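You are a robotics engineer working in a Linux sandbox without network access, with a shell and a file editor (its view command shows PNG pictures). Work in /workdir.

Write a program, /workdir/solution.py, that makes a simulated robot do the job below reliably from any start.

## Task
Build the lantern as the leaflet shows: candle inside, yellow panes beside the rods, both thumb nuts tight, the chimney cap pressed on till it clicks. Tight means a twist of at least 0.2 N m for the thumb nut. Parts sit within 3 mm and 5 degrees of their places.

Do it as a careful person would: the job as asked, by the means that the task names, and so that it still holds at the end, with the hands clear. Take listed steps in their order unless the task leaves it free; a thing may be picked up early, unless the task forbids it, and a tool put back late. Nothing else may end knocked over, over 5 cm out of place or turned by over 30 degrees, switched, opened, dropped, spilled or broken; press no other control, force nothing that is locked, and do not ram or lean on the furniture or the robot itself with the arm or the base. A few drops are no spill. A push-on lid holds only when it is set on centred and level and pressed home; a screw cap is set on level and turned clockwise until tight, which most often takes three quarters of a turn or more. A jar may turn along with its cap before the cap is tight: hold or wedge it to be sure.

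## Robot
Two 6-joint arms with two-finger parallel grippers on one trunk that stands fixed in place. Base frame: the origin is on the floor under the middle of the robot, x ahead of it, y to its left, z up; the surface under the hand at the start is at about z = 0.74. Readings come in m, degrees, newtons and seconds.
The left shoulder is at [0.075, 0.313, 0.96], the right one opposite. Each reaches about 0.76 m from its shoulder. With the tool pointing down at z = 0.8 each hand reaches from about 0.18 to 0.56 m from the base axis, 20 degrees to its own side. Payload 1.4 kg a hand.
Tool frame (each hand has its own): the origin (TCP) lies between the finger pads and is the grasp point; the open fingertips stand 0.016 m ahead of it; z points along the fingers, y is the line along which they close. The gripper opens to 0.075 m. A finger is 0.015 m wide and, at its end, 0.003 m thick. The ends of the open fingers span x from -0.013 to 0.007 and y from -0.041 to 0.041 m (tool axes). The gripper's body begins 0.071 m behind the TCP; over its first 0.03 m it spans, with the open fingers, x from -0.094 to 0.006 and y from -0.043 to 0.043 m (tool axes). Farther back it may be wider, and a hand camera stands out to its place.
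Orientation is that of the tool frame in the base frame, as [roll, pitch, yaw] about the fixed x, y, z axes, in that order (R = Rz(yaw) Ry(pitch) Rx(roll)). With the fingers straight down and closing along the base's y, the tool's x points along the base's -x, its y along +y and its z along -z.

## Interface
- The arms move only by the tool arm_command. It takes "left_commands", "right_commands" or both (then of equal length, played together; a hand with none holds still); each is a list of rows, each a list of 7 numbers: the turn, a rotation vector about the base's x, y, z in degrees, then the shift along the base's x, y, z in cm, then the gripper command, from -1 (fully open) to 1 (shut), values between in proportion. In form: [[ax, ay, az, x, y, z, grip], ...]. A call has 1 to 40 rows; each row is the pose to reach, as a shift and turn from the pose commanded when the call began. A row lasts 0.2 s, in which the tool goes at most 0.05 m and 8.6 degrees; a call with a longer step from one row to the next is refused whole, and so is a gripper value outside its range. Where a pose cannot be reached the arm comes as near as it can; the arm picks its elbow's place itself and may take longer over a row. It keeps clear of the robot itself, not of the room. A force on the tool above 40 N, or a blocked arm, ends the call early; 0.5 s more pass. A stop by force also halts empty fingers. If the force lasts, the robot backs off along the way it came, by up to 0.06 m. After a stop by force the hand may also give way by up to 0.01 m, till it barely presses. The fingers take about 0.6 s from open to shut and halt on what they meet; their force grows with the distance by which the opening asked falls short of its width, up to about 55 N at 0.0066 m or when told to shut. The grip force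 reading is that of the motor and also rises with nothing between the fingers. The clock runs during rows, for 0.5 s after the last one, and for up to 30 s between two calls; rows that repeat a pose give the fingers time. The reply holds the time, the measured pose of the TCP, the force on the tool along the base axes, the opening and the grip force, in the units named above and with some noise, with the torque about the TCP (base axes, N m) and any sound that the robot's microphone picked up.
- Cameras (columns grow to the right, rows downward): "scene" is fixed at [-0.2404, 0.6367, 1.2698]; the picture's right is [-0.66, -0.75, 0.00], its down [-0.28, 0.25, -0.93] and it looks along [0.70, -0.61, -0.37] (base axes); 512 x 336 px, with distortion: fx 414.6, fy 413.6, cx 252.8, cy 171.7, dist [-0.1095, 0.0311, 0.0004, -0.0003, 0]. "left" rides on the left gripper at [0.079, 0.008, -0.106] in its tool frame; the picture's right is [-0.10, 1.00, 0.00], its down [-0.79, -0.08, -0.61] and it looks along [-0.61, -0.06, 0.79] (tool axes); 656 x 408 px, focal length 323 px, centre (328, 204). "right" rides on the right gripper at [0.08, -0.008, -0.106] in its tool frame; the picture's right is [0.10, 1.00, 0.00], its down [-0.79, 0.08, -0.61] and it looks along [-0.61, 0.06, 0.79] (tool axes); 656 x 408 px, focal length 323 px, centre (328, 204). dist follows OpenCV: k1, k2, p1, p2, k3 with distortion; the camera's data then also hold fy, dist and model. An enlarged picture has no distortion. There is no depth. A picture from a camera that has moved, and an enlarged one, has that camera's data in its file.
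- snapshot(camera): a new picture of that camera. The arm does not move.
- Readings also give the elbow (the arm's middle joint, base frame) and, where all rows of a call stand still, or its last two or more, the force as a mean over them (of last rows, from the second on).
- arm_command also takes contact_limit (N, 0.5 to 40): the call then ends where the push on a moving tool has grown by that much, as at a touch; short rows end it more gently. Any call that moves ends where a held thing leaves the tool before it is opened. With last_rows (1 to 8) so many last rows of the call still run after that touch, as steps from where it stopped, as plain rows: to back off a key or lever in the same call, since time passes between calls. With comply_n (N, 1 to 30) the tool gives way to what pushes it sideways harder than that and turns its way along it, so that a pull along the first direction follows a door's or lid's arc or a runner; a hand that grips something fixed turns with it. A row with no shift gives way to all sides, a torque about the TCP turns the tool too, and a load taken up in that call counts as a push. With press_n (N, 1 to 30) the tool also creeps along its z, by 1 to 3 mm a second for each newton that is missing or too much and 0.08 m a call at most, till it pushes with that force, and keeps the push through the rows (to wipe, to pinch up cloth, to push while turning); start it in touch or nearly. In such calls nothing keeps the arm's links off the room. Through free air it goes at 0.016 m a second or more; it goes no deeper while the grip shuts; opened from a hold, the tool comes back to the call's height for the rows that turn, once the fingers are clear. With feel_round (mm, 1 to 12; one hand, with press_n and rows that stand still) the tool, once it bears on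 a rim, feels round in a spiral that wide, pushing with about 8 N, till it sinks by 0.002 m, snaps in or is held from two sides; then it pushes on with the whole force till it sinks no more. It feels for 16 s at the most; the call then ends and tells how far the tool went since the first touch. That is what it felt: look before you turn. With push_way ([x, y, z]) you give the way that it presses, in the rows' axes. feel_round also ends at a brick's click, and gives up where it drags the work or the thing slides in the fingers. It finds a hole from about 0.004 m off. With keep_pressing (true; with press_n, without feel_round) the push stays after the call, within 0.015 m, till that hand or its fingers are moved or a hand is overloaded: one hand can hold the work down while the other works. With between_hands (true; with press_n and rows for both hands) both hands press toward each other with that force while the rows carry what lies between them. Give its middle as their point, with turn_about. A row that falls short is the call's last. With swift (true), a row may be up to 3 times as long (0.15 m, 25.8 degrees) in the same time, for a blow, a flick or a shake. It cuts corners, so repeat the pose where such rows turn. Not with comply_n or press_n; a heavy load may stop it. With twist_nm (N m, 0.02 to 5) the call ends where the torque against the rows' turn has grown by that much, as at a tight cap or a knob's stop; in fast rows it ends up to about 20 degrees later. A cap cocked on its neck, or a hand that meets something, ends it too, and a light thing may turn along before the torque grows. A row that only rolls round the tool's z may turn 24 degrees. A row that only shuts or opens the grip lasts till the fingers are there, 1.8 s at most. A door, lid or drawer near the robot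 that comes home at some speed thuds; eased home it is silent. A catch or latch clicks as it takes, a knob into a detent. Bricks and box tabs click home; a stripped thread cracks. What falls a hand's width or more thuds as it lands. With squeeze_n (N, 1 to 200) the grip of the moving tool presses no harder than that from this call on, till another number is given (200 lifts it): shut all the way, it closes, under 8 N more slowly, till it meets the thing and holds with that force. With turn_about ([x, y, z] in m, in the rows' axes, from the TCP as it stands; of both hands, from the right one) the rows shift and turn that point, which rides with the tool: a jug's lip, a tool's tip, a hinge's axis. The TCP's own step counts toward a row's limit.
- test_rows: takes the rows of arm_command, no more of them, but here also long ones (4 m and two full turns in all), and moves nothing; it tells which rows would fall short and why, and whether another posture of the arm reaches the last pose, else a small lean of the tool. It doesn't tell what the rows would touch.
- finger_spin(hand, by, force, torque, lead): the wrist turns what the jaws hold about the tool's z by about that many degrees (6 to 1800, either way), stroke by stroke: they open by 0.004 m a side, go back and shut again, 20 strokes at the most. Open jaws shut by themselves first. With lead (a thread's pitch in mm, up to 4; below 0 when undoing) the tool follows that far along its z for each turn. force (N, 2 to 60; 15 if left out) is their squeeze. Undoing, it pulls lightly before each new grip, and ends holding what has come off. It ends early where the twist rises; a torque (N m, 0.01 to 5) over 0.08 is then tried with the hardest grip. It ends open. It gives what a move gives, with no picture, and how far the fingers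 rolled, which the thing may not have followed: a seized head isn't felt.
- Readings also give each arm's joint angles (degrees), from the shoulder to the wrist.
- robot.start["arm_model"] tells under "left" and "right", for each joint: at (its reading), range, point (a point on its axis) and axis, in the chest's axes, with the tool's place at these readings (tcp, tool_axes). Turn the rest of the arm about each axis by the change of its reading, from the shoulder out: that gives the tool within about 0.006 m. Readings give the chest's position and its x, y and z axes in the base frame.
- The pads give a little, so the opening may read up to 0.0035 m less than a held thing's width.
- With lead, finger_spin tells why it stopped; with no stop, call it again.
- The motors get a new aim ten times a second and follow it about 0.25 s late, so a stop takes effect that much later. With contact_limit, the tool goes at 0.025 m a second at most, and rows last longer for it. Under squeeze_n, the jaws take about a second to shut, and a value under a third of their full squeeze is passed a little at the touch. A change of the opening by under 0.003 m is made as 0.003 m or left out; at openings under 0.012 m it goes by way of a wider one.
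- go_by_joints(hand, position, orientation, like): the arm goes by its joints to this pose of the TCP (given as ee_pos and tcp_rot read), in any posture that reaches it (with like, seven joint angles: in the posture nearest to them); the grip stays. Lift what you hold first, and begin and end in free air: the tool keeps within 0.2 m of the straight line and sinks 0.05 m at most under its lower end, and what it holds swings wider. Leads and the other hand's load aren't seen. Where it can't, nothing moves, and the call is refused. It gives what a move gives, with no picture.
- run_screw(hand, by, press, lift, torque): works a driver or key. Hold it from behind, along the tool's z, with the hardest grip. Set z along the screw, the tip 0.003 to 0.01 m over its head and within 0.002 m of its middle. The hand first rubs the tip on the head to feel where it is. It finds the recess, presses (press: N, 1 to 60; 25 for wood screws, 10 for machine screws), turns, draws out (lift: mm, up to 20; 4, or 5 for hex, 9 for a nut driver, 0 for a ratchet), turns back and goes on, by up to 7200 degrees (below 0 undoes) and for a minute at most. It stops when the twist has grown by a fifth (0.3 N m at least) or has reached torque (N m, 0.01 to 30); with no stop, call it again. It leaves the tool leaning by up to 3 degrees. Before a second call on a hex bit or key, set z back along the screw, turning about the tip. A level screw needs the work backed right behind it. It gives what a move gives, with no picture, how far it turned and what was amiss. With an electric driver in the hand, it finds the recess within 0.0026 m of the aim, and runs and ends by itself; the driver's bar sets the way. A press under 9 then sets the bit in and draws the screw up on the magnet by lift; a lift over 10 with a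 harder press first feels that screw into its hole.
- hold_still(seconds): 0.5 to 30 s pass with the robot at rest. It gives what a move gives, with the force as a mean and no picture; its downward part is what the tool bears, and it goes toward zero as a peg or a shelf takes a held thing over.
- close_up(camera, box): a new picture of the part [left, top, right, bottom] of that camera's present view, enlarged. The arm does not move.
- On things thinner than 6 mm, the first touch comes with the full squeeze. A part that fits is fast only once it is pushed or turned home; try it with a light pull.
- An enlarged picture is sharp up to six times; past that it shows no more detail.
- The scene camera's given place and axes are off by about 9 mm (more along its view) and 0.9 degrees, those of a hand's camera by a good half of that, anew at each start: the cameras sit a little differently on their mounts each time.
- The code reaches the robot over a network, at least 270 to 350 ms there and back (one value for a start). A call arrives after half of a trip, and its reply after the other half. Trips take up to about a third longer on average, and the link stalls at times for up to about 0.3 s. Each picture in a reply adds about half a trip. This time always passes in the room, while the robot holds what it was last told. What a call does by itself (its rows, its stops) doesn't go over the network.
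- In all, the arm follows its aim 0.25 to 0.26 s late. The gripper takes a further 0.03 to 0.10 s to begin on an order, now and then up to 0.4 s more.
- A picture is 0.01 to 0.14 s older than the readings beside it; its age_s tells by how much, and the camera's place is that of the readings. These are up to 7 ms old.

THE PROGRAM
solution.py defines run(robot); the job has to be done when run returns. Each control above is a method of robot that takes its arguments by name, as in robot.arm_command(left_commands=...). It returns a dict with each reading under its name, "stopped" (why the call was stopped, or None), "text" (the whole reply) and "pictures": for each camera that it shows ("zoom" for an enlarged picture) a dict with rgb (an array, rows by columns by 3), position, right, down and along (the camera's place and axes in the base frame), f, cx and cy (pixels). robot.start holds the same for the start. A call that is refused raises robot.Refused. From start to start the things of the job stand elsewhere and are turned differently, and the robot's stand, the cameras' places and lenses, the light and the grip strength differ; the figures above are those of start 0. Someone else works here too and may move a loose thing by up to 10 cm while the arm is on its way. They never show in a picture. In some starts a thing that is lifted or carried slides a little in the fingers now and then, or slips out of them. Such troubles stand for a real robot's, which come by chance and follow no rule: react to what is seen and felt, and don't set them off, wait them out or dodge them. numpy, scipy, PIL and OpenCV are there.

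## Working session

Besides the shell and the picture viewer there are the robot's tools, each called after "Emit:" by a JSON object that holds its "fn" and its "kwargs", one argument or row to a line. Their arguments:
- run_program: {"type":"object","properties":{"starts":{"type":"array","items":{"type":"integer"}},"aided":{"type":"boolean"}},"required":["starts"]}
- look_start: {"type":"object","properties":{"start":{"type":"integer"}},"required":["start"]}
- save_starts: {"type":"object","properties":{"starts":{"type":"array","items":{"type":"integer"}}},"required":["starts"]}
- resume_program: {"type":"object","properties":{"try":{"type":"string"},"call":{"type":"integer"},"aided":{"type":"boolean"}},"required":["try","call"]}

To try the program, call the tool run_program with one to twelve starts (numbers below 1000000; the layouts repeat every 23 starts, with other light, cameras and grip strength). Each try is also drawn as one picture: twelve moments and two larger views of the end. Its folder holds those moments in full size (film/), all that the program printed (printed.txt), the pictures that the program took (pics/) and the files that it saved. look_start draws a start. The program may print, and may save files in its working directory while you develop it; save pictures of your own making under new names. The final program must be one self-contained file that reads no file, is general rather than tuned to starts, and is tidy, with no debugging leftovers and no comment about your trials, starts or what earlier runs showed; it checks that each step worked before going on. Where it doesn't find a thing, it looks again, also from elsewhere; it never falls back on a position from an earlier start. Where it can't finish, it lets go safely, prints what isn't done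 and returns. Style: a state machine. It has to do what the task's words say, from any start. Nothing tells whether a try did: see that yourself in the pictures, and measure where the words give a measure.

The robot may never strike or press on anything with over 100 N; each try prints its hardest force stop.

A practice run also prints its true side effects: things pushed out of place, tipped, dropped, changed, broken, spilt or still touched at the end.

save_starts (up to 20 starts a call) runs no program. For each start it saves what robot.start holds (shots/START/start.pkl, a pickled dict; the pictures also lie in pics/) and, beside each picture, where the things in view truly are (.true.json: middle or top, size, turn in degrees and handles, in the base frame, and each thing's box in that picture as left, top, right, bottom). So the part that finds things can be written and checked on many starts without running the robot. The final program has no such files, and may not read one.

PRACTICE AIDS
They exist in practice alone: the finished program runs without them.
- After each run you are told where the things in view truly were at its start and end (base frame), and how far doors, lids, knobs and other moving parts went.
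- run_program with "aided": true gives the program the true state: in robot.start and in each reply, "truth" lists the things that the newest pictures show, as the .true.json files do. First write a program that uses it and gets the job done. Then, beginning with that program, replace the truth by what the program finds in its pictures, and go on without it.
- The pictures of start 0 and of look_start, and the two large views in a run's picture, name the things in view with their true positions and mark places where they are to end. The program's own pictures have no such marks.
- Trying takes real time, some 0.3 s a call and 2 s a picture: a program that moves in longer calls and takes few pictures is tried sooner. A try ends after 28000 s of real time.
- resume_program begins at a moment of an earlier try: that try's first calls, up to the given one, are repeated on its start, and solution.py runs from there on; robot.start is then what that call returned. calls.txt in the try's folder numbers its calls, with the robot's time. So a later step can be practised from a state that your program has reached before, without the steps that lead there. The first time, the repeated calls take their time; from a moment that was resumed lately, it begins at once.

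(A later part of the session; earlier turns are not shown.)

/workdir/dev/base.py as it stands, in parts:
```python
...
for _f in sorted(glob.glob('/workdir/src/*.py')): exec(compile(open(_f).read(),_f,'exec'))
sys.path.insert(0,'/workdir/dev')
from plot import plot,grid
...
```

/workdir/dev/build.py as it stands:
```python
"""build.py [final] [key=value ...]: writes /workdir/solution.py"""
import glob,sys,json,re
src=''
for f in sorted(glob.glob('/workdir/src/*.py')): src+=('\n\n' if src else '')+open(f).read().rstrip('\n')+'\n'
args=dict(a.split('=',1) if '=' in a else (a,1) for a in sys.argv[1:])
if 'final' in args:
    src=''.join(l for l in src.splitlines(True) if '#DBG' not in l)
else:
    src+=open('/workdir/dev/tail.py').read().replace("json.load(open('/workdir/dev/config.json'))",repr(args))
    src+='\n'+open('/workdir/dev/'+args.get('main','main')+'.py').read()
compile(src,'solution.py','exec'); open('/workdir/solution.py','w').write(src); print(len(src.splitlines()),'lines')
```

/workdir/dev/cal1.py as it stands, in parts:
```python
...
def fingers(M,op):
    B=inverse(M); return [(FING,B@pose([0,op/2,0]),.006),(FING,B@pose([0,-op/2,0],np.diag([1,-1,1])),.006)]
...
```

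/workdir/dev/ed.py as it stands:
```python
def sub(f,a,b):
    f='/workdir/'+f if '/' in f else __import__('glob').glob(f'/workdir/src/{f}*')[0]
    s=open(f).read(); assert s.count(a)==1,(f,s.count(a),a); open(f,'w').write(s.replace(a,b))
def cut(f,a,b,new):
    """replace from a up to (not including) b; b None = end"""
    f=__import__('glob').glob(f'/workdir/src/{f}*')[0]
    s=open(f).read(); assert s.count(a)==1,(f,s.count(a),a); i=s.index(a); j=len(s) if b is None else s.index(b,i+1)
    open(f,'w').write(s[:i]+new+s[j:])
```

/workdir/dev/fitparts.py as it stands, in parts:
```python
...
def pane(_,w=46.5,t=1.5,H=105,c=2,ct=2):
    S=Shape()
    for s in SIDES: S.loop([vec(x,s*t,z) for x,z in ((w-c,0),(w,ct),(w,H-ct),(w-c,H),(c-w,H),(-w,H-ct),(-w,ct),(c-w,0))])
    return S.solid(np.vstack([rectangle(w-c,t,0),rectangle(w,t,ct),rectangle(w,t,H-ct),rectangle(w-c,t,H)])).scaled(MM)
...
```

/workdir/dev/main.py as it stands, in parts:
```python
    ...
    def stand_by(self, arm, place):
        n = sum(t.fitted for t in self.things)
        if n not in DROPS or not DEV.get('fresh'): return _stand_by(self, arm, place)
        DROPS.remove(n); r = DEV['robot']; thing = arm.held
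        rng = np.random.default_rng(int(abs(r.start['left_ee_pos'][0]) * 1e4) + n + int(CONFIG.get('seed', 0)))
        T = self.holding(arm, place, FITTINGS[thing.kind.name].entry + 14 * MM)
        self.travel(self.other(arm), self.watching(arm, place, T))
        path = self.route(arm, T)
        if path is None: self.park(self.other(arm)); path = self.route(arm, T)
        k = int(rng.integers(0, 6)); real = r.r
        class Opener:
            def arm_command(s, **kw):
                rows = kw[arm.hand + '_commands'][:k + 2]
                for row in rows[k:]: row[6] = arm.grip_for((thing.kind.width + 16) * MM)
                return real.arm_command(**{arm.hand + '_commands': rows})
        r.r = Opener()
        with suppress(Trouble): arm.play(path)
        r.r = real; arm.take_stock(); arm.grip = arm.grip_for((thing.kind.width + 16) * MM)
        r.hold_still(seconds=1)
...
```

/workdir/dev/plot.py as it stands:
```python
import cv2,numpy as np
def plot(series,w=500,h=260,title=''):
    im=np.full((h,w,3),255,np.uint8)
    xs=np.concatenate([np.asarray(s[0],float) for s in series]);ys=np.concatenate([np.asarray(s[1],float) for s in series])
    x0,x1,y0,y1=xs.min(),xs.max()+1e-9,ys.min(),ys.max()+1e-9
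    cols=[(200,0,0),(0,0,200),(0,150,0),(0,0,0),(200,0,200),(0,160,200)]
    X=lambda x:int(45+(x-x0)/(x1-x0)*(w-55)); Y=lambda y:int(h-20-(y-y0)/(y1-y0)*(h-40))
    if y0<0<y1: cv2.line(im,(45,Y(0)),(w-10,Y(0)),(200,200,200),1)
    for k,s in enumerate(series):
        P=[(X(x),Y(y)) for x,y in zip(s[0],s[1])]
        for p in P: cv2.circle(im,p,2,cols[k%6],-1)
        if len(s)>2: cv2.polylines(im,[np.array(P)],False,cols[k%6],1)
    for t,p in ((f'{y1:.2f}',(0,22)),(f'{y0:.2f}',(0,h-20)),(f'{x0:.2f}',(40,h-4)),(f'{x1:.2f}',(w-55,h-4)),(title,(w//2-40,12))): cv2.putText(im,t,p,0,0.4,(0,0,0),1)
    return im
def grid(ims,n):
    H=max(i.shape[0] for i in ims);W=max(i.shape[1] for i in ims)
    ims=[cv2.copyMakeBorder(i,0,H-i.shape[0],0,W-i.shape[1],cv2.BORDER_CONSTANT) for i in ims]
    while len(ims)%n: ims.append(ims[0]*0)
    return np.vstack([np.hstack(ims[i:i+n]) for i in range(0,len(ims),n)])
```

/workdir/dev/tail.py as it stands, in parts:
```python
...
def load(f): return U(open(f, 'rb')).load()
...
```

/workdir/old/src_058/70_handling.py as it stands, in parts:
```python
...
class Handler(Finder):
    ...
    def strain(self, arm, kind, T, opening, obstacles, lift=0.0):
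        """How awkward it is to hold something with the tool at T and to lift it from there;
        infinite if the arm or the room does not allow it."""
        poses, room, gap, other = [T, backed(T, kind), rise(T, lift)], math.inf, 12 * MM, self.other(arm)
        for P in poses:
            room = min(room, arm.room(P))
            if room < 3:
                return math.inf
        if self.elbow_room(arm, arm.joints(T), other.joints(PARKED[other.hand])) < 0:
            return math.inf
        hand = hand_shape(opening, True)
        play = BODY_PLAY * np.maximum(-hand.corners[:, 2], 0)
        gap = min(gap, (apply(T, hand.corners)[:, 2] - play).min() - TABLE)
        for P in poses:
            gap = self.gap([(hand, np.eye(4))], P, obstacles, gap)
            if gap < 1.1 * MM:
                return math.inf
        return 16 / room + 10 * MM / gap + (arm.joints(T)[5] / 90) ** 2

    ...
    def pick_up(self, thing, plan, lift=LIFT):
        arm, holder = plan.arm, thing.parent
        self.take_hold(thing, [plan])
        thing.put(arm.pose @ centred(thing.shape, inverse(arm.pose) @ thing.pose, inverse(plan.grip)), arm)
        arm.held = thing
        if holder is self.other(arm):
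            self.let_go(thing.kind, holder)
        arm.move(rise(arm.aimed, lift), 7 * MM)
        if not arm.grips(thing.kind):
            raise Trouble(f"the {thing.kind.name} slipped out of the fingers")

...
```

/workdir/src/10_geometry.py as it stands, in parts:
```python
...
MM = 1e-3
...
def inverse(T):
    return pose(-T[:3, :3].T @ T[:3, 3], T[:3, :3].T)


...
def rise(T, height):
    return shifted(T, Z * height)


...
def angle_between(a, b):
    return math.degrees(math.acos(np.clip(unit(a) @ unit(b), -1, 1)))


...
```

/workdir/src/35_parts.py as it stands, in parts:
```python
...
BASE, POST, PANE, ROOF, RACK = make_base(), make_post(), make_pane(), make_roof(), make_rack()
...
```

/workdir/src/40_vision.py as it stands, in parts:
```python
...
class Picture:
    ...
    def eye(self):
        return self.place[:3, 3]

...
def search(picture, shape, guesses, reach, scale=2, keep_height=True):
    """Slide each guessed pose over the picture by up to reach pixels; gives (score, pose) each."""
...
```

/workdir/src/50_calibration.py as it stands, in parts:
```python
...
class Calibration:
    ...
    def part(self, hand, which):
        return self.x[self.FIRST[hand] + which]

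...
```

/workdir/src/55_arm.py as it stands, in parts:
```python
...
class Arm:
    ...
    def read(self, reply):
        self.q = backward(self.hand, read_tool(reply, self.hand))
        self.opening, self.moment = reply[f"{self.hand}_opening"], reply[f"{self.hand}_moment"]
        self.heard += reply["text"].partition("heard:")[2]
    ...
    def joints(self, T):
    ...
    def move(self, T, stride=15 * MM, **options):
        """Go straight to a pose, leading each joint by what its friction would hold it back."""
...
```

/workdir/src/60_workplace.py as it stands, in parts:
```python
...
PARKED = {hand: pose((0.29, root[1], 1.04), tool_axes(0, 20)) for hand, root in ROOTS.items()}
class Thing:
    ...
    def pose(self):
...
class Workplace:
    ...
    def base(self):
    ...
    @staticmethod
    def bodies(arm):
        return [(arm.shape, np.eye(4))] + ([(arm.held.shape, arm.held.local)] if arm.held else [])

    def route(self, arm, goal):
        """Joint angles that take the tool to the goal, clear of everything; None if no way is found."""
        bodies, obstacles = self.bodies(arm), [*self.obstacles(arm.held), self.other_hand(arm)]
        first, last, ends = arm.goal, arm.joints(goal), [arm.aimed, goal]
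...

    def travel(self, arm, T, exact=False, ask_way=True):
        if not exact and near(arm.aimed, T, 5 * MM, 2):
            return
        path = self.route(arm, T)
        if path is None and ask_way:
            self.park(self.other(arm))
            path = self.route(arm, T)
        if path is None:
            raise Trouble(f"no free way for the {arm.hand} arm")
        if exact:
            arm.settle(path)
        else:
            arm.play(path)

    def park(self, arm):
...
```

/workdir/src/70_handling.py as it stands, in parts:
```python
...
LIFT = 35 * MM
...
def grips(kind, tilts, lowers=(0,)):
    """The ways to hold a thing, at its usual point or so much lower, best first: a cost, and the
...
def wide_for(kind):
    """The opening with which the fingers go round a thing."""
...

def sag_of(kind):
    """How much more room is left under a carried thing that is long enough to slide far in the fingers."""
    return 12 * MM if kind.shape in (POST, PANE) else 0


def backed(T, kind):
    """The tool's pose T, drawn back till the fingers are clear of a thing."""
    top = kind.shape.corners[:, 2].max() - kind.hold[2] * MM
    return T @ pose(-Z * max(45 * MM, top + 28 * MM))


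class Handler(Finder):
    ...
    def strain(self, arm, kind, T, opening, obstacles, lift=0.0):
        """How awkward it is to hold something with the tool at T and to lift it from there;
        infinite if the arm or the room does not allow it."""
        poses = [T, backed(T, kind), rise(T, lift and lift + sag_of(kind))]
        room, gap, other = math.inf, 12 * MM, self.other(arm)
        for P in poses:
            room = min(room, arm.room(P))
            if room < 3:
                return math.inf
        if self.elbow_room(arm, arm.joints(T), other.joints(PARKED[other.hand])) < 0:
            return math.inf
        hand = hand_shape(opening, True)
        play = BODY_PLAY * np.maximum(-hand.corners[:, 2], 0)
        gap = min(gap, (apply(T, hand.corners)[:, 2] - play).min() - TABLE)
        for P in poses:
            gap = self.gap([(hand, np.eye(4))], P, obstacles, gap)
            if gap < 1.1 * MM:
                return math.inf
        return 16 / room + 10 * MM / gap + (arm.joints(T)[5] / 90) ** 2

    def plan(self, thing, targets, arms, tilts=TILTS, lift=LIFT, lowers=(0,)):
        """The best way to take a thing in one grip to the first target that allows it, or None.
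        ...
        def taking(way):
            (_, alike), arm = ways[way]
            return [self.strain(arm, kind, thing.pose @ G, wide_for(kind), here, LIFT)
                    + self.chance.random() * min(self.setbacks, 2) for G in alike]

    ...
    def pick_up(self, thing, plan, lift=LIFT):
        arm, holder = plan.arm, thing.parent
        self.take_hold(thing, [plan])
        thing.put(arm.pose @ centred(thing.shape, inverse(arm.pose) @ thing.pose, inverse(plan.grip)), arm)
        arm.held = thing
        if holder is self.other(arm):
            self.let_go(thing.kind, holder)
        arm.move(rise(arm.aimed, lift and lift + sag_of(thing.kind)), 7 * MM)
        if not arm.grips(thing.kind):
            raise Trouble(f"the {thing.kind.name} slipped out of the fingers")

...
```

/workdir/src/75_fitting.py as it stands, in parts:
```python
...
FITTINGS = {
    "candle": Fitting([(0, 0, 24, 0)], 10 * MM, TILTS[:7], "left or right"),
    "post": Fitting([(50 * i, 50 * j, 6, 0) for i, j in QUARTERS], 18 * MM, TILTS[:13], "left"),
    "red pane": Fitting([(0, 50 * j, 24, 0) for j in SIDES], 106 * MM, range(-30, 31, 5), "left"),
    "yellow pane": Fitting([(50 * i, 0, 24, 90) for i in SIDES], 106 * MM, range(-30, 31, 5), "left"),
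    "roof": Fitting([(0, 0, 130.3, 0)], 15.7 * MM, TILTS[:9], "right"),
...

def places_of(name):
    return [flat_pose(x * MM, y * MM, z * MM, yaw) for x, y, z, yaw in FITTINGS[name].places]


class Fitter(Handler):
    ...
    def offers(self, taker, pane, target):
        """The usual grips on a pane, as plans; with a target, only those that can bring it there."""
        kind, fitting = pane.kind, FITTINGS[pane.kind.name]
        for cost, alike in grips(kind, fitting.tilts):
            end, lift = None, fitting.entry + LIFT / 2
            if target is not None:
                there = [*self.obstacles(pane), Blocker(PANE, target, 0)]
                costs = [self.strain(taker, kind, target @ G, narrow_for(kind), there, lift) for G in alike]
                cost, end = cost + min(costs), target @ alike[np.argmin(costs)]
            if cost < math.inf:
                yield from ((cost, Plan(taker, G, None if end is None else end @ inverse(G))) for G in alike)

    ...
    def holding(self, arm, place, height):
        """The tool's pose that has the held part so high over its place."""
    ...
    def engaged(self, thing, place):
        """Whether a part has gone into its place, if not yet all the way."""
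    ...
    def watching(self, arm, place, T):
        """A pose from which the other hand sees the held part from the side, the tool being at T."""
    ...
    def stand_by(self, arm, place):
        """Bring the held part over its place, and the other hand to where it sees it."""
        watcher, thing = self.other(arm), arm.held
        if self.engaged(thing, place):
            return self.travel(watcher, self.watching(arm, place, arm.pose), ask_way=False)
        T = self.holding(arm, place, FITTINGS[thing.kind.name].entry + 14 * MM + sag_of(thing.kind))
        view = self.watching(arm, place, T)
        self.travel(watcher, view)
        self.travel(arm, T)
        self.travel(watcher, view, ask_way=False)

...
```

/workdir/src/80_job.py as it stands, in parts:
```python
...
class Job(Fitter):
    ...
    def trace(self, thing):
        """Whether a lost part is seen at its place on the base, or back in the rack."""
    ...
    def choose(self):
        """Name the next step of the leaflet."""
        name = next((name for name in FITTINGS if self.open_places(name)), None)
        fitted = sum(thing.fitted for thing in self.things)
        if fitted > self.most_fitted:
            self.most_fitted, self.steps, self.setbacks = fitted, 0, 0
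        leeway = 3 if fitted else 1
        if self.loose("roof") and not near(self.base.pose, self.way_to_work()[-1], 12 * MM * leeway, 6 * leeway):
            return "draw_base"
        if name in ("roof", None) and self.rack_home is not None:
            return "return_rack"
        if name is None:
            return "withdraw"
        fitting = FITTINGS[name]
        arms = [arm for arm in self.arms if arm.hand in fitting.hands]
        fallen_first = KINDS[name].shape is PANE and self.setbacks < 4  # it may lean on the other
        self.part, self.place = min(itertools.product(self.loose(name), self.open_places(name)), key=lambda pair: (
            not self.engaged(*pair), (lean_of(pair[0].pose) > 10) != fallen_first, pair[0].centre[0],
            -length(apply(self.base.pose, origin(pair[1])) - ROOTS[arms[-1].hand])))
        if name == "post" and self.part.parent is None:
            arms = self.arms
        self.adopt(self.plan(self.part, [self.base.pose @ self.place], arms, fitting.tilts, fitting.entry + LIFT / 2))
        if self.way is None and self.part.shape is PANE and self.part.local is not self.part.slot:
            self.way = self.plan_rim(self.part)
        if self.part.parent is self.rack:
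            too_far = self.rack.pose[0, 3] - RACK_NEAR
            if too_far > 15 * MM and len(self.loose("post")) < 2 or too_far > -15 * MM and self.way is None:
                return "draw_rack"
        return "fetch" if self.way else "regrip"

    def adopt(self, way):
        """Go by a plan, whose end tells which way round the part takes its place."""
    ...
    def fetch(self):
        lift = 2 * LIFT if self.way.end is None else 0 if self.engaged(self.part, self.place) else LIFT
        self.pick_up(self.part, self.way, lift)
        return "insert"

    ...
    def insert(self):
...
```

View /workdir/tmp/a.png

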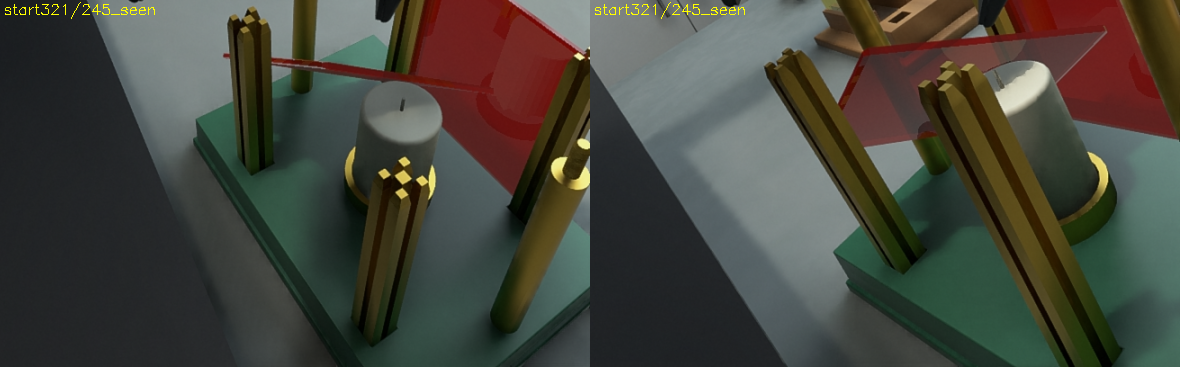

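```bash
cd /workdir; python3 - <<'E'
import sys; sys.path.insert(0,'/workdir/dev')
from ed import *
sub('70','''    """How much more room is left under a carried thing that is long enough to slide far in the fingers."""
    return 12 * MM if kind.shape in (POST, PANE) else 0''','''    """How much lower a long thing may come to hang in the fingers without dropping."""
    return 26 * MM if kind.shape in (POST, PANE) else 0''')
sub('70','''        poses = [T, backed(T, kind), rise(T, lift and lift + sag_of(kind))]
        room, gap, other = math.inf, 12 * MM, self.other(arm)
''','''        poses, room, gap, other = [T, backed(T, kind), rise(T, lift)], math.inf, 12 * MM, self.other(arm)
''')
sub('70','''arm.move(rise(arm.aimed, lift and lift + sag_of(thing.kind)), 7 * MM)''','''arm.move(rise(arm.aimed, lift), 7 * MM)''')
sub('70','''wide_for(kind), here, LIFT)''','''wide_for(kind), here, LIFT + sag_of(kind))''')
sub('75','''def places_of(name):''','''def hover_of(kind):
    """How high over its place a part is held until it has been seen in the fingers."""
    return FITTINGS[kind.name].entry + 14 * MM + sag_of(kind)


def places_of(name):''')
sub('75','''            end, lift = None, fitting.entry + LIFT / 2
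''','''            end, lift = None, hover_of(kind) + 3 * MM
''')
sub('75','''        kind, fitting = pane.kind, FITTINGS[pane.kind.name]
        for cost, alike in grips(kind, fitting.tilts):''','''        kind = pane.kind
        for cost, alike in grips(kind, FITTINGS[kind.name].tilts):''')
sub('75','''        T = self.holding(arm, place, FITTINGS[thing.kind.name].entry + 14 * MM + sag_of(thing.kind))
        view = self.watching(arm, place, T)
        self.travel(watcher, view)
        self.travel(arm, T)
''','''        T = self.holding(arm, place, hover_of(thing.kind))
        view = self.watching(arm, place, T)
        self.travel(watcher, view)
        self.travel(arm, T, sag=sag_of(thing.kind))
''')
sub('80','''        self.adopt(self.plan(self.part, [self.base.pose @ self.place], arms, fitting.tilts, fitting.entry + LIFT / 2))''',
'''        lift = hover_of(self.part.kind) + 3 * MM
        self.adopt(self.plan(self.part, [self.base.pose @ self.place], arms, fitting.tilts, lift))''')
sub('80','''        lift = 2 * LIFT if self.way.end is None else 0 if self.engaged(self.part, self.place) else LIFT
        self.pick_up(self.part, self.way, lift)''','''        lift = 2 * LIFT if self.way.end is None else LIFT + sag_of(self.part.kind)
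        self.pick_up(self.part, self.way, 0 if self.engaged(self.part, self.place) else lift)''')
sub('60','''    def bodies(arm):
        return [(arm.shape, np.eye(4))] + ([(arm.held.shape, arm.held.local)] if arm.held else [])

    def route(self, arm, goal):
        """Joint angles that take the tool to the goal, clear of everything; None if no way is found."""
        bodies, obstacles = self.bodies(arm), ''','''    def bodies(arm, sag=0.0):
        """The hand and what it holds, the latter also as it would hang after sliding down by sag."""
        held = [(arm.held.shape, arm.held.local @ pose(-Z * drop)) for drop in {0, sag}] if arm.held else []
        return [(arm.shape, np.eye(4)), *held]

    def route(self, arm, goal, sag=0.0):
        """Joint angles that take the tool to the goal, clear of everything; None if no way is found."""
        bodies, obstacles = self.bodies(arm, sag), ''')
sub('60','''    def travel(self, arm, T, exact=False, ask_way=True):''','''    def travel(self, arm, T, exact=False, ask_way=True, sag=0.0):''')
sub('60','''        path = self.route(arm, T)
        if path is None and ask_way:
            self.park(self.other(arm))
            path = self.route(arm, T)''','''        path = self.route(arm, T, sag)
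        if path is None and ask_way:
            self.park(self.other(arm))
            path = self.route(arm, T, sag)''')
E
cd dev; cat > t9.py <<'E'
from base import *
import re
# replay choose + route offline for every post/pane
def sim(j):
    old=j.way; s=j.choose(); w=j.way
    if s!='fetch': return s
    arm,th=w.arm,j.part
    T=rise(th.pose@w.grip,LIFT+sag_of(th.kind)); arm.q=arm.goal=arm.joints(T); arm.opening=th.kind.width*MM
    th.parent,th.local,arm.held=arm,inverse(w.grip),th
    H=j.holding(arm,j.place,hover_of(th.kind))
    t=time.time()
    try: view=j.watching(arm,j.place,H)
    except Trouble as e: return 'NOVIEW'
    o=j.other(arm); o.q=o.goal=o.joints(view)
    p=j.route(arm,H,sag_of(th.kind)); tag=''
    if p is None:
        o.q=o.goal=o.joints(PARKED[o.hand]); p=j.route(arm,H,sag_of(th.kind)); tag='P'
    return f"{angle_between(w.grip[:3,2],-Z):.0f}({angle_between(old.grip[:3,2],-Z):.0f})r{arm.room(H):.0f}:{tag}{p and len(p)}/{time.time()-t:.0f}s"
for d in sorted(sum((glob.glob(f'/workdir/runs/{p}_*') for p in sys.argv[1:]),[])):
    cks=[l.split()[0] for l in open(d+'/trace.txt',errors='ignore') if re.search('===== fetch (post|red|yellow)',l)]
    print(d[-12:],*[sim(load(f'{d}/ck/{ck}.pkl')) for ck in cks],flush=True)
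E
(timeout 560 python3 t9.py 060 > ../tmp/o1.txt 2>&1 &); timeout 560 python3 t9.py 058 > ../tmp/o2.txt 2>&1; sleep 20; cat ../tmp/o1.txt ../tmp/o2.txt
```

```text
060_start319 20(20)r26:14/0s 20(20)r21:20/1s 30(30)r35:16/0s 20(20)r29:21/2s 25(20)r16:22/1s 15(15)r13:25/1s 20(20)r6:24/1s 20(15)r16:18/1s
060_start320 20(20)r24:11/1s 20(20)r23:36/4s 30(30)r37:12/0s 20(20)r31:20/2s 25(20)r14:21/1s 10(15)r6:21/1s 25(20)r8:19/1s 20(15)r15:14/0s
060_start321 20(20)r29:14/1s 20(20)r22:24/2s 30(30)r37:13/0s 20(20)r29:21/2s 25(20)r21:21/1s 20(15)r21:20/1s
060_start322 20(10)r29:15/1s 20(10)r37:13/0s 20(20)r19:24/3s 10(10)r30:15/1s 25(20)r17:24/1s 15(15)r16:26/1s 20(20)r13:25/1s 15(15)r17:20/1s
060_start323 20(20)r33:15/0s 10(10)r20:24/2s 20(20)r39:12/0s 10(10)r24:22/2s 20(20)r18:18/1s 20(15)r23:20/1s 25(20)r4:24/1s 20(15)r13:19/0s
060_start324 10(10)r19:14/0s 20(10)r37:11/0s 20(20)r19:28/2s 10(10)r29:23/2s 20(20)r14:18/1s 15(15)r18:20/1s 20(20)r14:22/1s 15(15)r18:19/1s
060_start325 20(20)r23:16/0s 20(20)r33:13/0s 30(30)r27:P22/4s 20(20)r32:16/1s 30(30)r10:23/1s 25(25)r5:31/1s 20(20)r7:22/1s 20(20)r17:19/1s
060_start326 20(20)r27:17/0s 20(20)r38:14/0s 20(20)r21:P24/5s 10(10)r31:15/1s 25(25)r14:22/1s 20(15)r19:27/1s 20(20)r12:26/2s 15(15)r16:20/1s
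060_start327 20(20)r33:20/1s 10(10)r21:27/2s 20(20)r40:16/1s 10(10)r26:25/2s 20(20)r18:26/2s 20(20)r24:23/1s draw_rack 20(15)r13:23/1s
060_start328 20(20)r33:13/1s 20(20)r21:23/2s 20(20)r38:15/1s 20(20)r26:22/2s 20(20)r17:20/1s 15(15)r17:23/2s 25(20)r5:26/1s 15(15)r11:24/1s
058_start309 20(10)r26:14/0s 20(10)r37:11/0s 20(20)r20:20/2s 10(10)r31:16/1s 25(20)r17:23/1s 15(10)r17:20/1s
058_start310 20(20)r31:12/0s 20(10)r22:18/1s 20(20)r37:14/1s 20(10)r30:25/2s 20(15)r15:21/1s 15(15)r17:22/2s 20(20)r6:18/1s 15(15)r14:15/0s
058_start311 20(10)r34:11/1s 10(10)r21:24/3s 20(20)r40:12/1s 10(10)r26:24/3s 20(15)r19:19/1s 15(10)r19:19/1s 25(20)r8:25/1s 15(15)r13:18/1s
058_start312 20(20)r30:11/1s 20(20)r20:20/2s 30(30)r39:12/0s 20(10)r29:20/2s 20(20)r14:23/1s 15(15)r16:21/1s 20(20)r6:19/1s 15(15)r13:15/1s
058_start313 20(20)r24:11/0s 20(20)r34:12/0s 30(30)r24:35/4s 20(20)r29:16/1s 30(25)r14:15/1s 20(15)r15:18/1s 20(20)r8:20/1s 20(15)r18:19/1s
058_start314 20(10)r27:13/0s 20(10)r38:10/0s 20(20)r21:23/2s 10(10)r32:18/1s 20(15)r11:15/0s 15(10)r17:18/1s 20(15)r16:23/1s 15(10)r19:16/1s
058_start315 20(20)r30:15/0s 20(20)r22:23/2s 20(20)r36:15/0s 20(10)r28:24/2s 20(20)r15:20/1s 20(15)r21:20/1s 20(20)r5:23/1s 20(15)r12:19/1s
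058_start316 20(10)r33:18/1s 10(10)r20:27/3s 20(20)r39:16/1s 20(20)r39:16/1s 20(10)r28:24/3s 20(15)r18:23/1s 20(15)r24:25/1s 25(20)r7:33/2s 15(15)r13:23/1s
058_start317 20(20)r29:13/0s 20(20)r20:21/2s 30(30)r34:14/0s 20(10)r30:17/1s 25(20)r18:17/1s 15(15)r16:19/1s 20(20)r10:21/1s 15(15)r16:21/1s
058_start318 20(10)r32:12/1s 20(20)r19:21/2s 30(20)r35:14/1s 20(10)r27:27/3s 20(15)r20:15/1s 15(10)r21:19/2s 20(15)r8:24/1s 15(15)r16:20/1s
```

```bash
cd /workdir; python3 - <<'E'
import sys; sys.path.insert(0,'/workdir/dev')
from ed import *
sub('70','''wide_for(kind), here, LIFT + sag_of(kind))''','''wide_for(kind), here, LIFT)''')
cut('70','def sag_of(kind):','def backed(T, kind):','''def sag_room(arm, T):
    """How much higher than at T the tool is kept, as far as the arm reaches, for a long thing
    that may have slid down in the fingers."""
    heights = range(26, 0, -2) if arm.held.shape in (POST, PANE) else ()
    return next((height * MM for height in heights if arm.room(rise(T, height * MM)) > 2), 0)


''')
sub('70','''        arm.move(rise(arm.aimed, lift), 7 * MM)''','''        T = rise(arm.aimed, lift)
        arm.move(rise(T, lift and sag_room(arm, T)), 7 * MM)''')
cut('75','def hover_of(kind):','def places_of(name):','')
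sub('75','''            end, lift = None, hover_of(kind) + 3 * MM
''','''            end, lift = None, fitting.entry + LIFT / 2
''')
sub('75','''        kind = pane.kind
        for cost, alike in grips(kind, FITTINGS[kind.name].tilts):''','''        kind, fitting = pane.kind, FITTINGS[pane.kind.name]
        for cost, alike in grips(kind, fitting.tilts):''')
sub('75','''        T = self.holding(arm, place, hover_of(thing.kind))
        view = self.watching(arm, place, T)
        self.travel(watcher, view)
        self.travel(arm, T, sag=sag_of(thing.kind))
''','''        T = self.holding(arm, place, FITTINGS[thing.kind.name].entry + 14 * MM)
        sag = sag_room(arm, T)
        view = self.watching(arm, place, rise(T, sag))
        self.travel(watcher, view)
        self.travel(arm, rise(T, sag), sag=sag)
''')
sub('80','''        lift = hover_of(self.part.kind) + 3 * MM
        self.adopt(self.plan(self.part, [self.base.pose @ self.place], arms, fitting.tilts, lift))''',
'''        self.adopt(self.plan(self.part, [self.base.pose @ self.place], arms, fitting.tilts, fitting.entry + LIFT / 2))''')
sub('80','''        lift = 2 * LIFT if self.way.end is None else LIFT + sag_of(self.part.kind)
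        self.pick_up(self.part, self.way, 0 if self.engaged(self.part, self.place) else lift)''','''        lift = 2 * LIFT if self.way.end is None else 0 if self.engaged(self.part, self.place) else LIFT
        self.pick_up(self.part, self.way, lift)''')
E
cd dev; python3 - <<'E'
s=open('t9.py').read()
s=s.replace("T=rise(th.pose@w.grip,LIFT+sag_of(th.kind)); arm.q","arm.held=th; T=rise(th.pose@w.grip,LIFT); s0=sag_room(arm,T); T=rise(T,s0); arm.q")
s=s.replace("H=j.holding(arm,j.place,hover_of(th.kind))","H=j.holding(arm,j.place,FITTINGS[th.kind.name].entry+14*MM); sag=sag_room(arm,H); H=rise(H,sag)")
s=s.replace("sag_of(th.kind)","sag").replace("r{arm.room(H):.0f}:","s{s0*1e3:.0f},{sag*1e3:.0f}:").replace("/{time.time()-t:.0f}s","")
open('simplan.py','w').write(s)
E
(timeout 560 python3 simplan.py 060 > ../tmp/o1.txt 2>&1 &); timeout 560 python3 simplan.py 058 > ../tmp/o2.txt 2>&1; sleep 10; cat ../tmp/o1.txt ../tmp/o2.txt
```

```text
060_start319 20(20)s26,26:14 20(20)s26,26:20 30(30)s26,26:16 10(20)s26,26:22 20(20)s26,26:22 15(15)s26,26:26 20(20)s26,26:24 15(15)s26,26:19
060_start320 20(20)s26,26:11 20(20)s26,26:36 30(30)s26,26:12 20(20)s26,26:20 20(20)s26,26:23 15(15)s26,26:22 20(20)s26,26:24 15(15)s26,26:14
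060_start321 20(20)s26,26:14 20(20)s26,26:24 20(30)s24,26:17 10(20)s26,26:20 20(20)s26,26:20 15(15)s26,26:22
060_start322 10(10)s26,26:17 10(10)s26,26:13 20(20)s26,26:24 10(10)s26,26:15 20(20)s26,26:23 15(15)s26,26:21 15(20)s26,26:28 15(15)s26,26:20
060_start323 10(20)s26,26:15 10(10)s26,26:24 20(20)s26,26:12 10(10)s26,26:22 15(20)s26,26:18 15(15)s26,26:22 20(20)s26,22:26 15(15)s26,26:19
060_start324 10(10)s26,26:14 10(10)s26,26:11 20(20)s26,26:28 10(10)s26,26:23 15(20)s26,26:17 10(15)s26,26:20 15(20)s26,26:22 15(15)s26,26:19
060_start325 20(20)s26,26:16 20(20)s26,26:13 30(30)s26,26:P22 20(20)s26,26:16 25(30)s26,26:22 20(25)s24,26:23 20(20)s26,26:24 15(20)s26,26:19
060_start326 10(20)s26,26:17 10(20)s26,26:13 20(20)s26,26:P24 10(10)s26,26:15 20(25)s26,26:22 15(15)s26,26:22 20(20)s26,26:30 15(15)s26,26:20
060_start327 10(20)s26,26:20 10(10)s26,26:27 10(20)s26,26:17 10(10)s26,26:25 20(20)s26,26:26 15(20)s26,26:24 25(25)s26,26:29 15(15)s26,26:24
060_start328 20(20)s26,26:13 20(20)s26,26:23 20(20)s26,26:15 10(20)s26,26:27 15(20)s26,26:16 15(15)s26,26:25 20(20)s26,24:26 15(15)s26,26:27
058_start309 10(10)s26,26:13 10(10)s26,26:10 20(20)s26,26:20 10(10)s26,26:16 20(20)s26,26:25 10(10)s26,26:22
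058_start310 20(20)s26,26:12 10(10)s26,26:20 20(20)s26,26:14 10(10)s26,26:26 15(15)s26,26:20 15(15)s26,26:20 20(20)s26,26:22 15(15)s26,26:14
058_start311 10(10)s26,26:13 10(10)s26,26:24 20(20)s26,26:12 10(10)s26,26:24 15(15)s26,26:19 10(10)s26,26:20 20(20)s26,26:21 15(15)s26,26:16
058_start312 20(20)s26,26:11 20(20)s26,26:20 30(30)s26,26:12 10(10)s26,26:19 20(20)s26,26:21 15(15)s26,26:22 20(20)s26,26:23 15(15)s26,26:15
058_start313 20(20)s26,26:11 20(20)s26,26:12 30(30)s26,26:35 20(20)s26,26:16 25(25)s26,26:14 15(15)s26,26:21 20(20)s26,26:20 15(15)s26,26:19
058_start314 10(10)s26,26:12 10(10)s26,26:10 20(20)s26,26:34 10(10)s26,26:18 15(15)s26,26:15 10(10)s26,26:21 15(15)s26,26:24 10(10)s26,26:16
058_start315 20(20)s26,26:15 20(20)s26,26:23 20(20)s26,26:15 10(10)s26,26:24 20(20)s26,26:20 15(15)s26,26:21 20(20)s26,16:27 15(15)s26,26:19
058_start316 10(10)s26,26:19 10(10)s26,26:27 20(20)s26,26:16 20(20)s26,26:16 10(10)s26,26:24 15(15)s26,26:24 15(15)s26,26:25 20(20)s26,26:31 15(15)s26,26:23
058_start317 20(20)s26,26:13 20(20)s26,26:21 30(30)s26,26:14 10(10)s26,26:20 20(20)s26,26:15 15(15)s26,26:19 20(20)s26,26:20 15(15)s26,26:21
058_start318 10(10)s26,26:13 20(20)s26,26:21 20(20)s26,26:18 10(10)s26,26:26 15(15)s26,26:15 10(10)s26,26:18 15(15)s26,26:22 15(15)s26,26:20
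```

```bash
cd /workdir && ls && wc -l src/* && python3 dev/build.py setbacks=7 && wc -l solution.py && python3 -c "import ast;ast.parse(open('solution.py').read())"
```

```text
dev
old
pics
r
runs
s
shots
solution.py
src
start0
t
tmp
    17 src/00_head.py
   127 src/10_geometry.py
    75 src/20_kinematics.py
   150 src/30_shapes.py
   110 src/35_parts.py
   367 src/40_vision.py
   139 src/50_calibration.py
   159 src/55_arm.py
   229 src/60_workplace.py
   356 src/65_finding.py
   261 src/70_handling.py
   385 src/75_fitting.py
   260 src/80_job.py
  2635 total
2813 lines
2813 solution.py
```

```bash
cd /workdir && cat dev/build.py
```

```text
"""build.py [final] [key=value ...]: writes /workdir/solution.py"""
import glob,sys,json,re
src=''
for f in sorted(glob.glob('/workdir/src/*.py')): src+=('\n\n' if src else '')+open(f).read().rstrip('\n')+'\n'
args=dict(a.split('=',1) if '=' in a else (a,1) for a in sys.argv[1:])
if 'final' in args:
    src=''.join(l for l in src.splitlines(True) if '#DBG' not in l)
else:
    src+=open('/workdir/dev/tail.py').read().replace("json.load(open('/workdir/dev/config.json'))",repr(args))
    src+='\n'+open('/workdir/dev/'+args.get('main','main')+'.py').read()
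compile(src,'solution.py','exec'); open('/workdir/solution.py','w').write(src); print(len(src.splitlines()),'lines')
```

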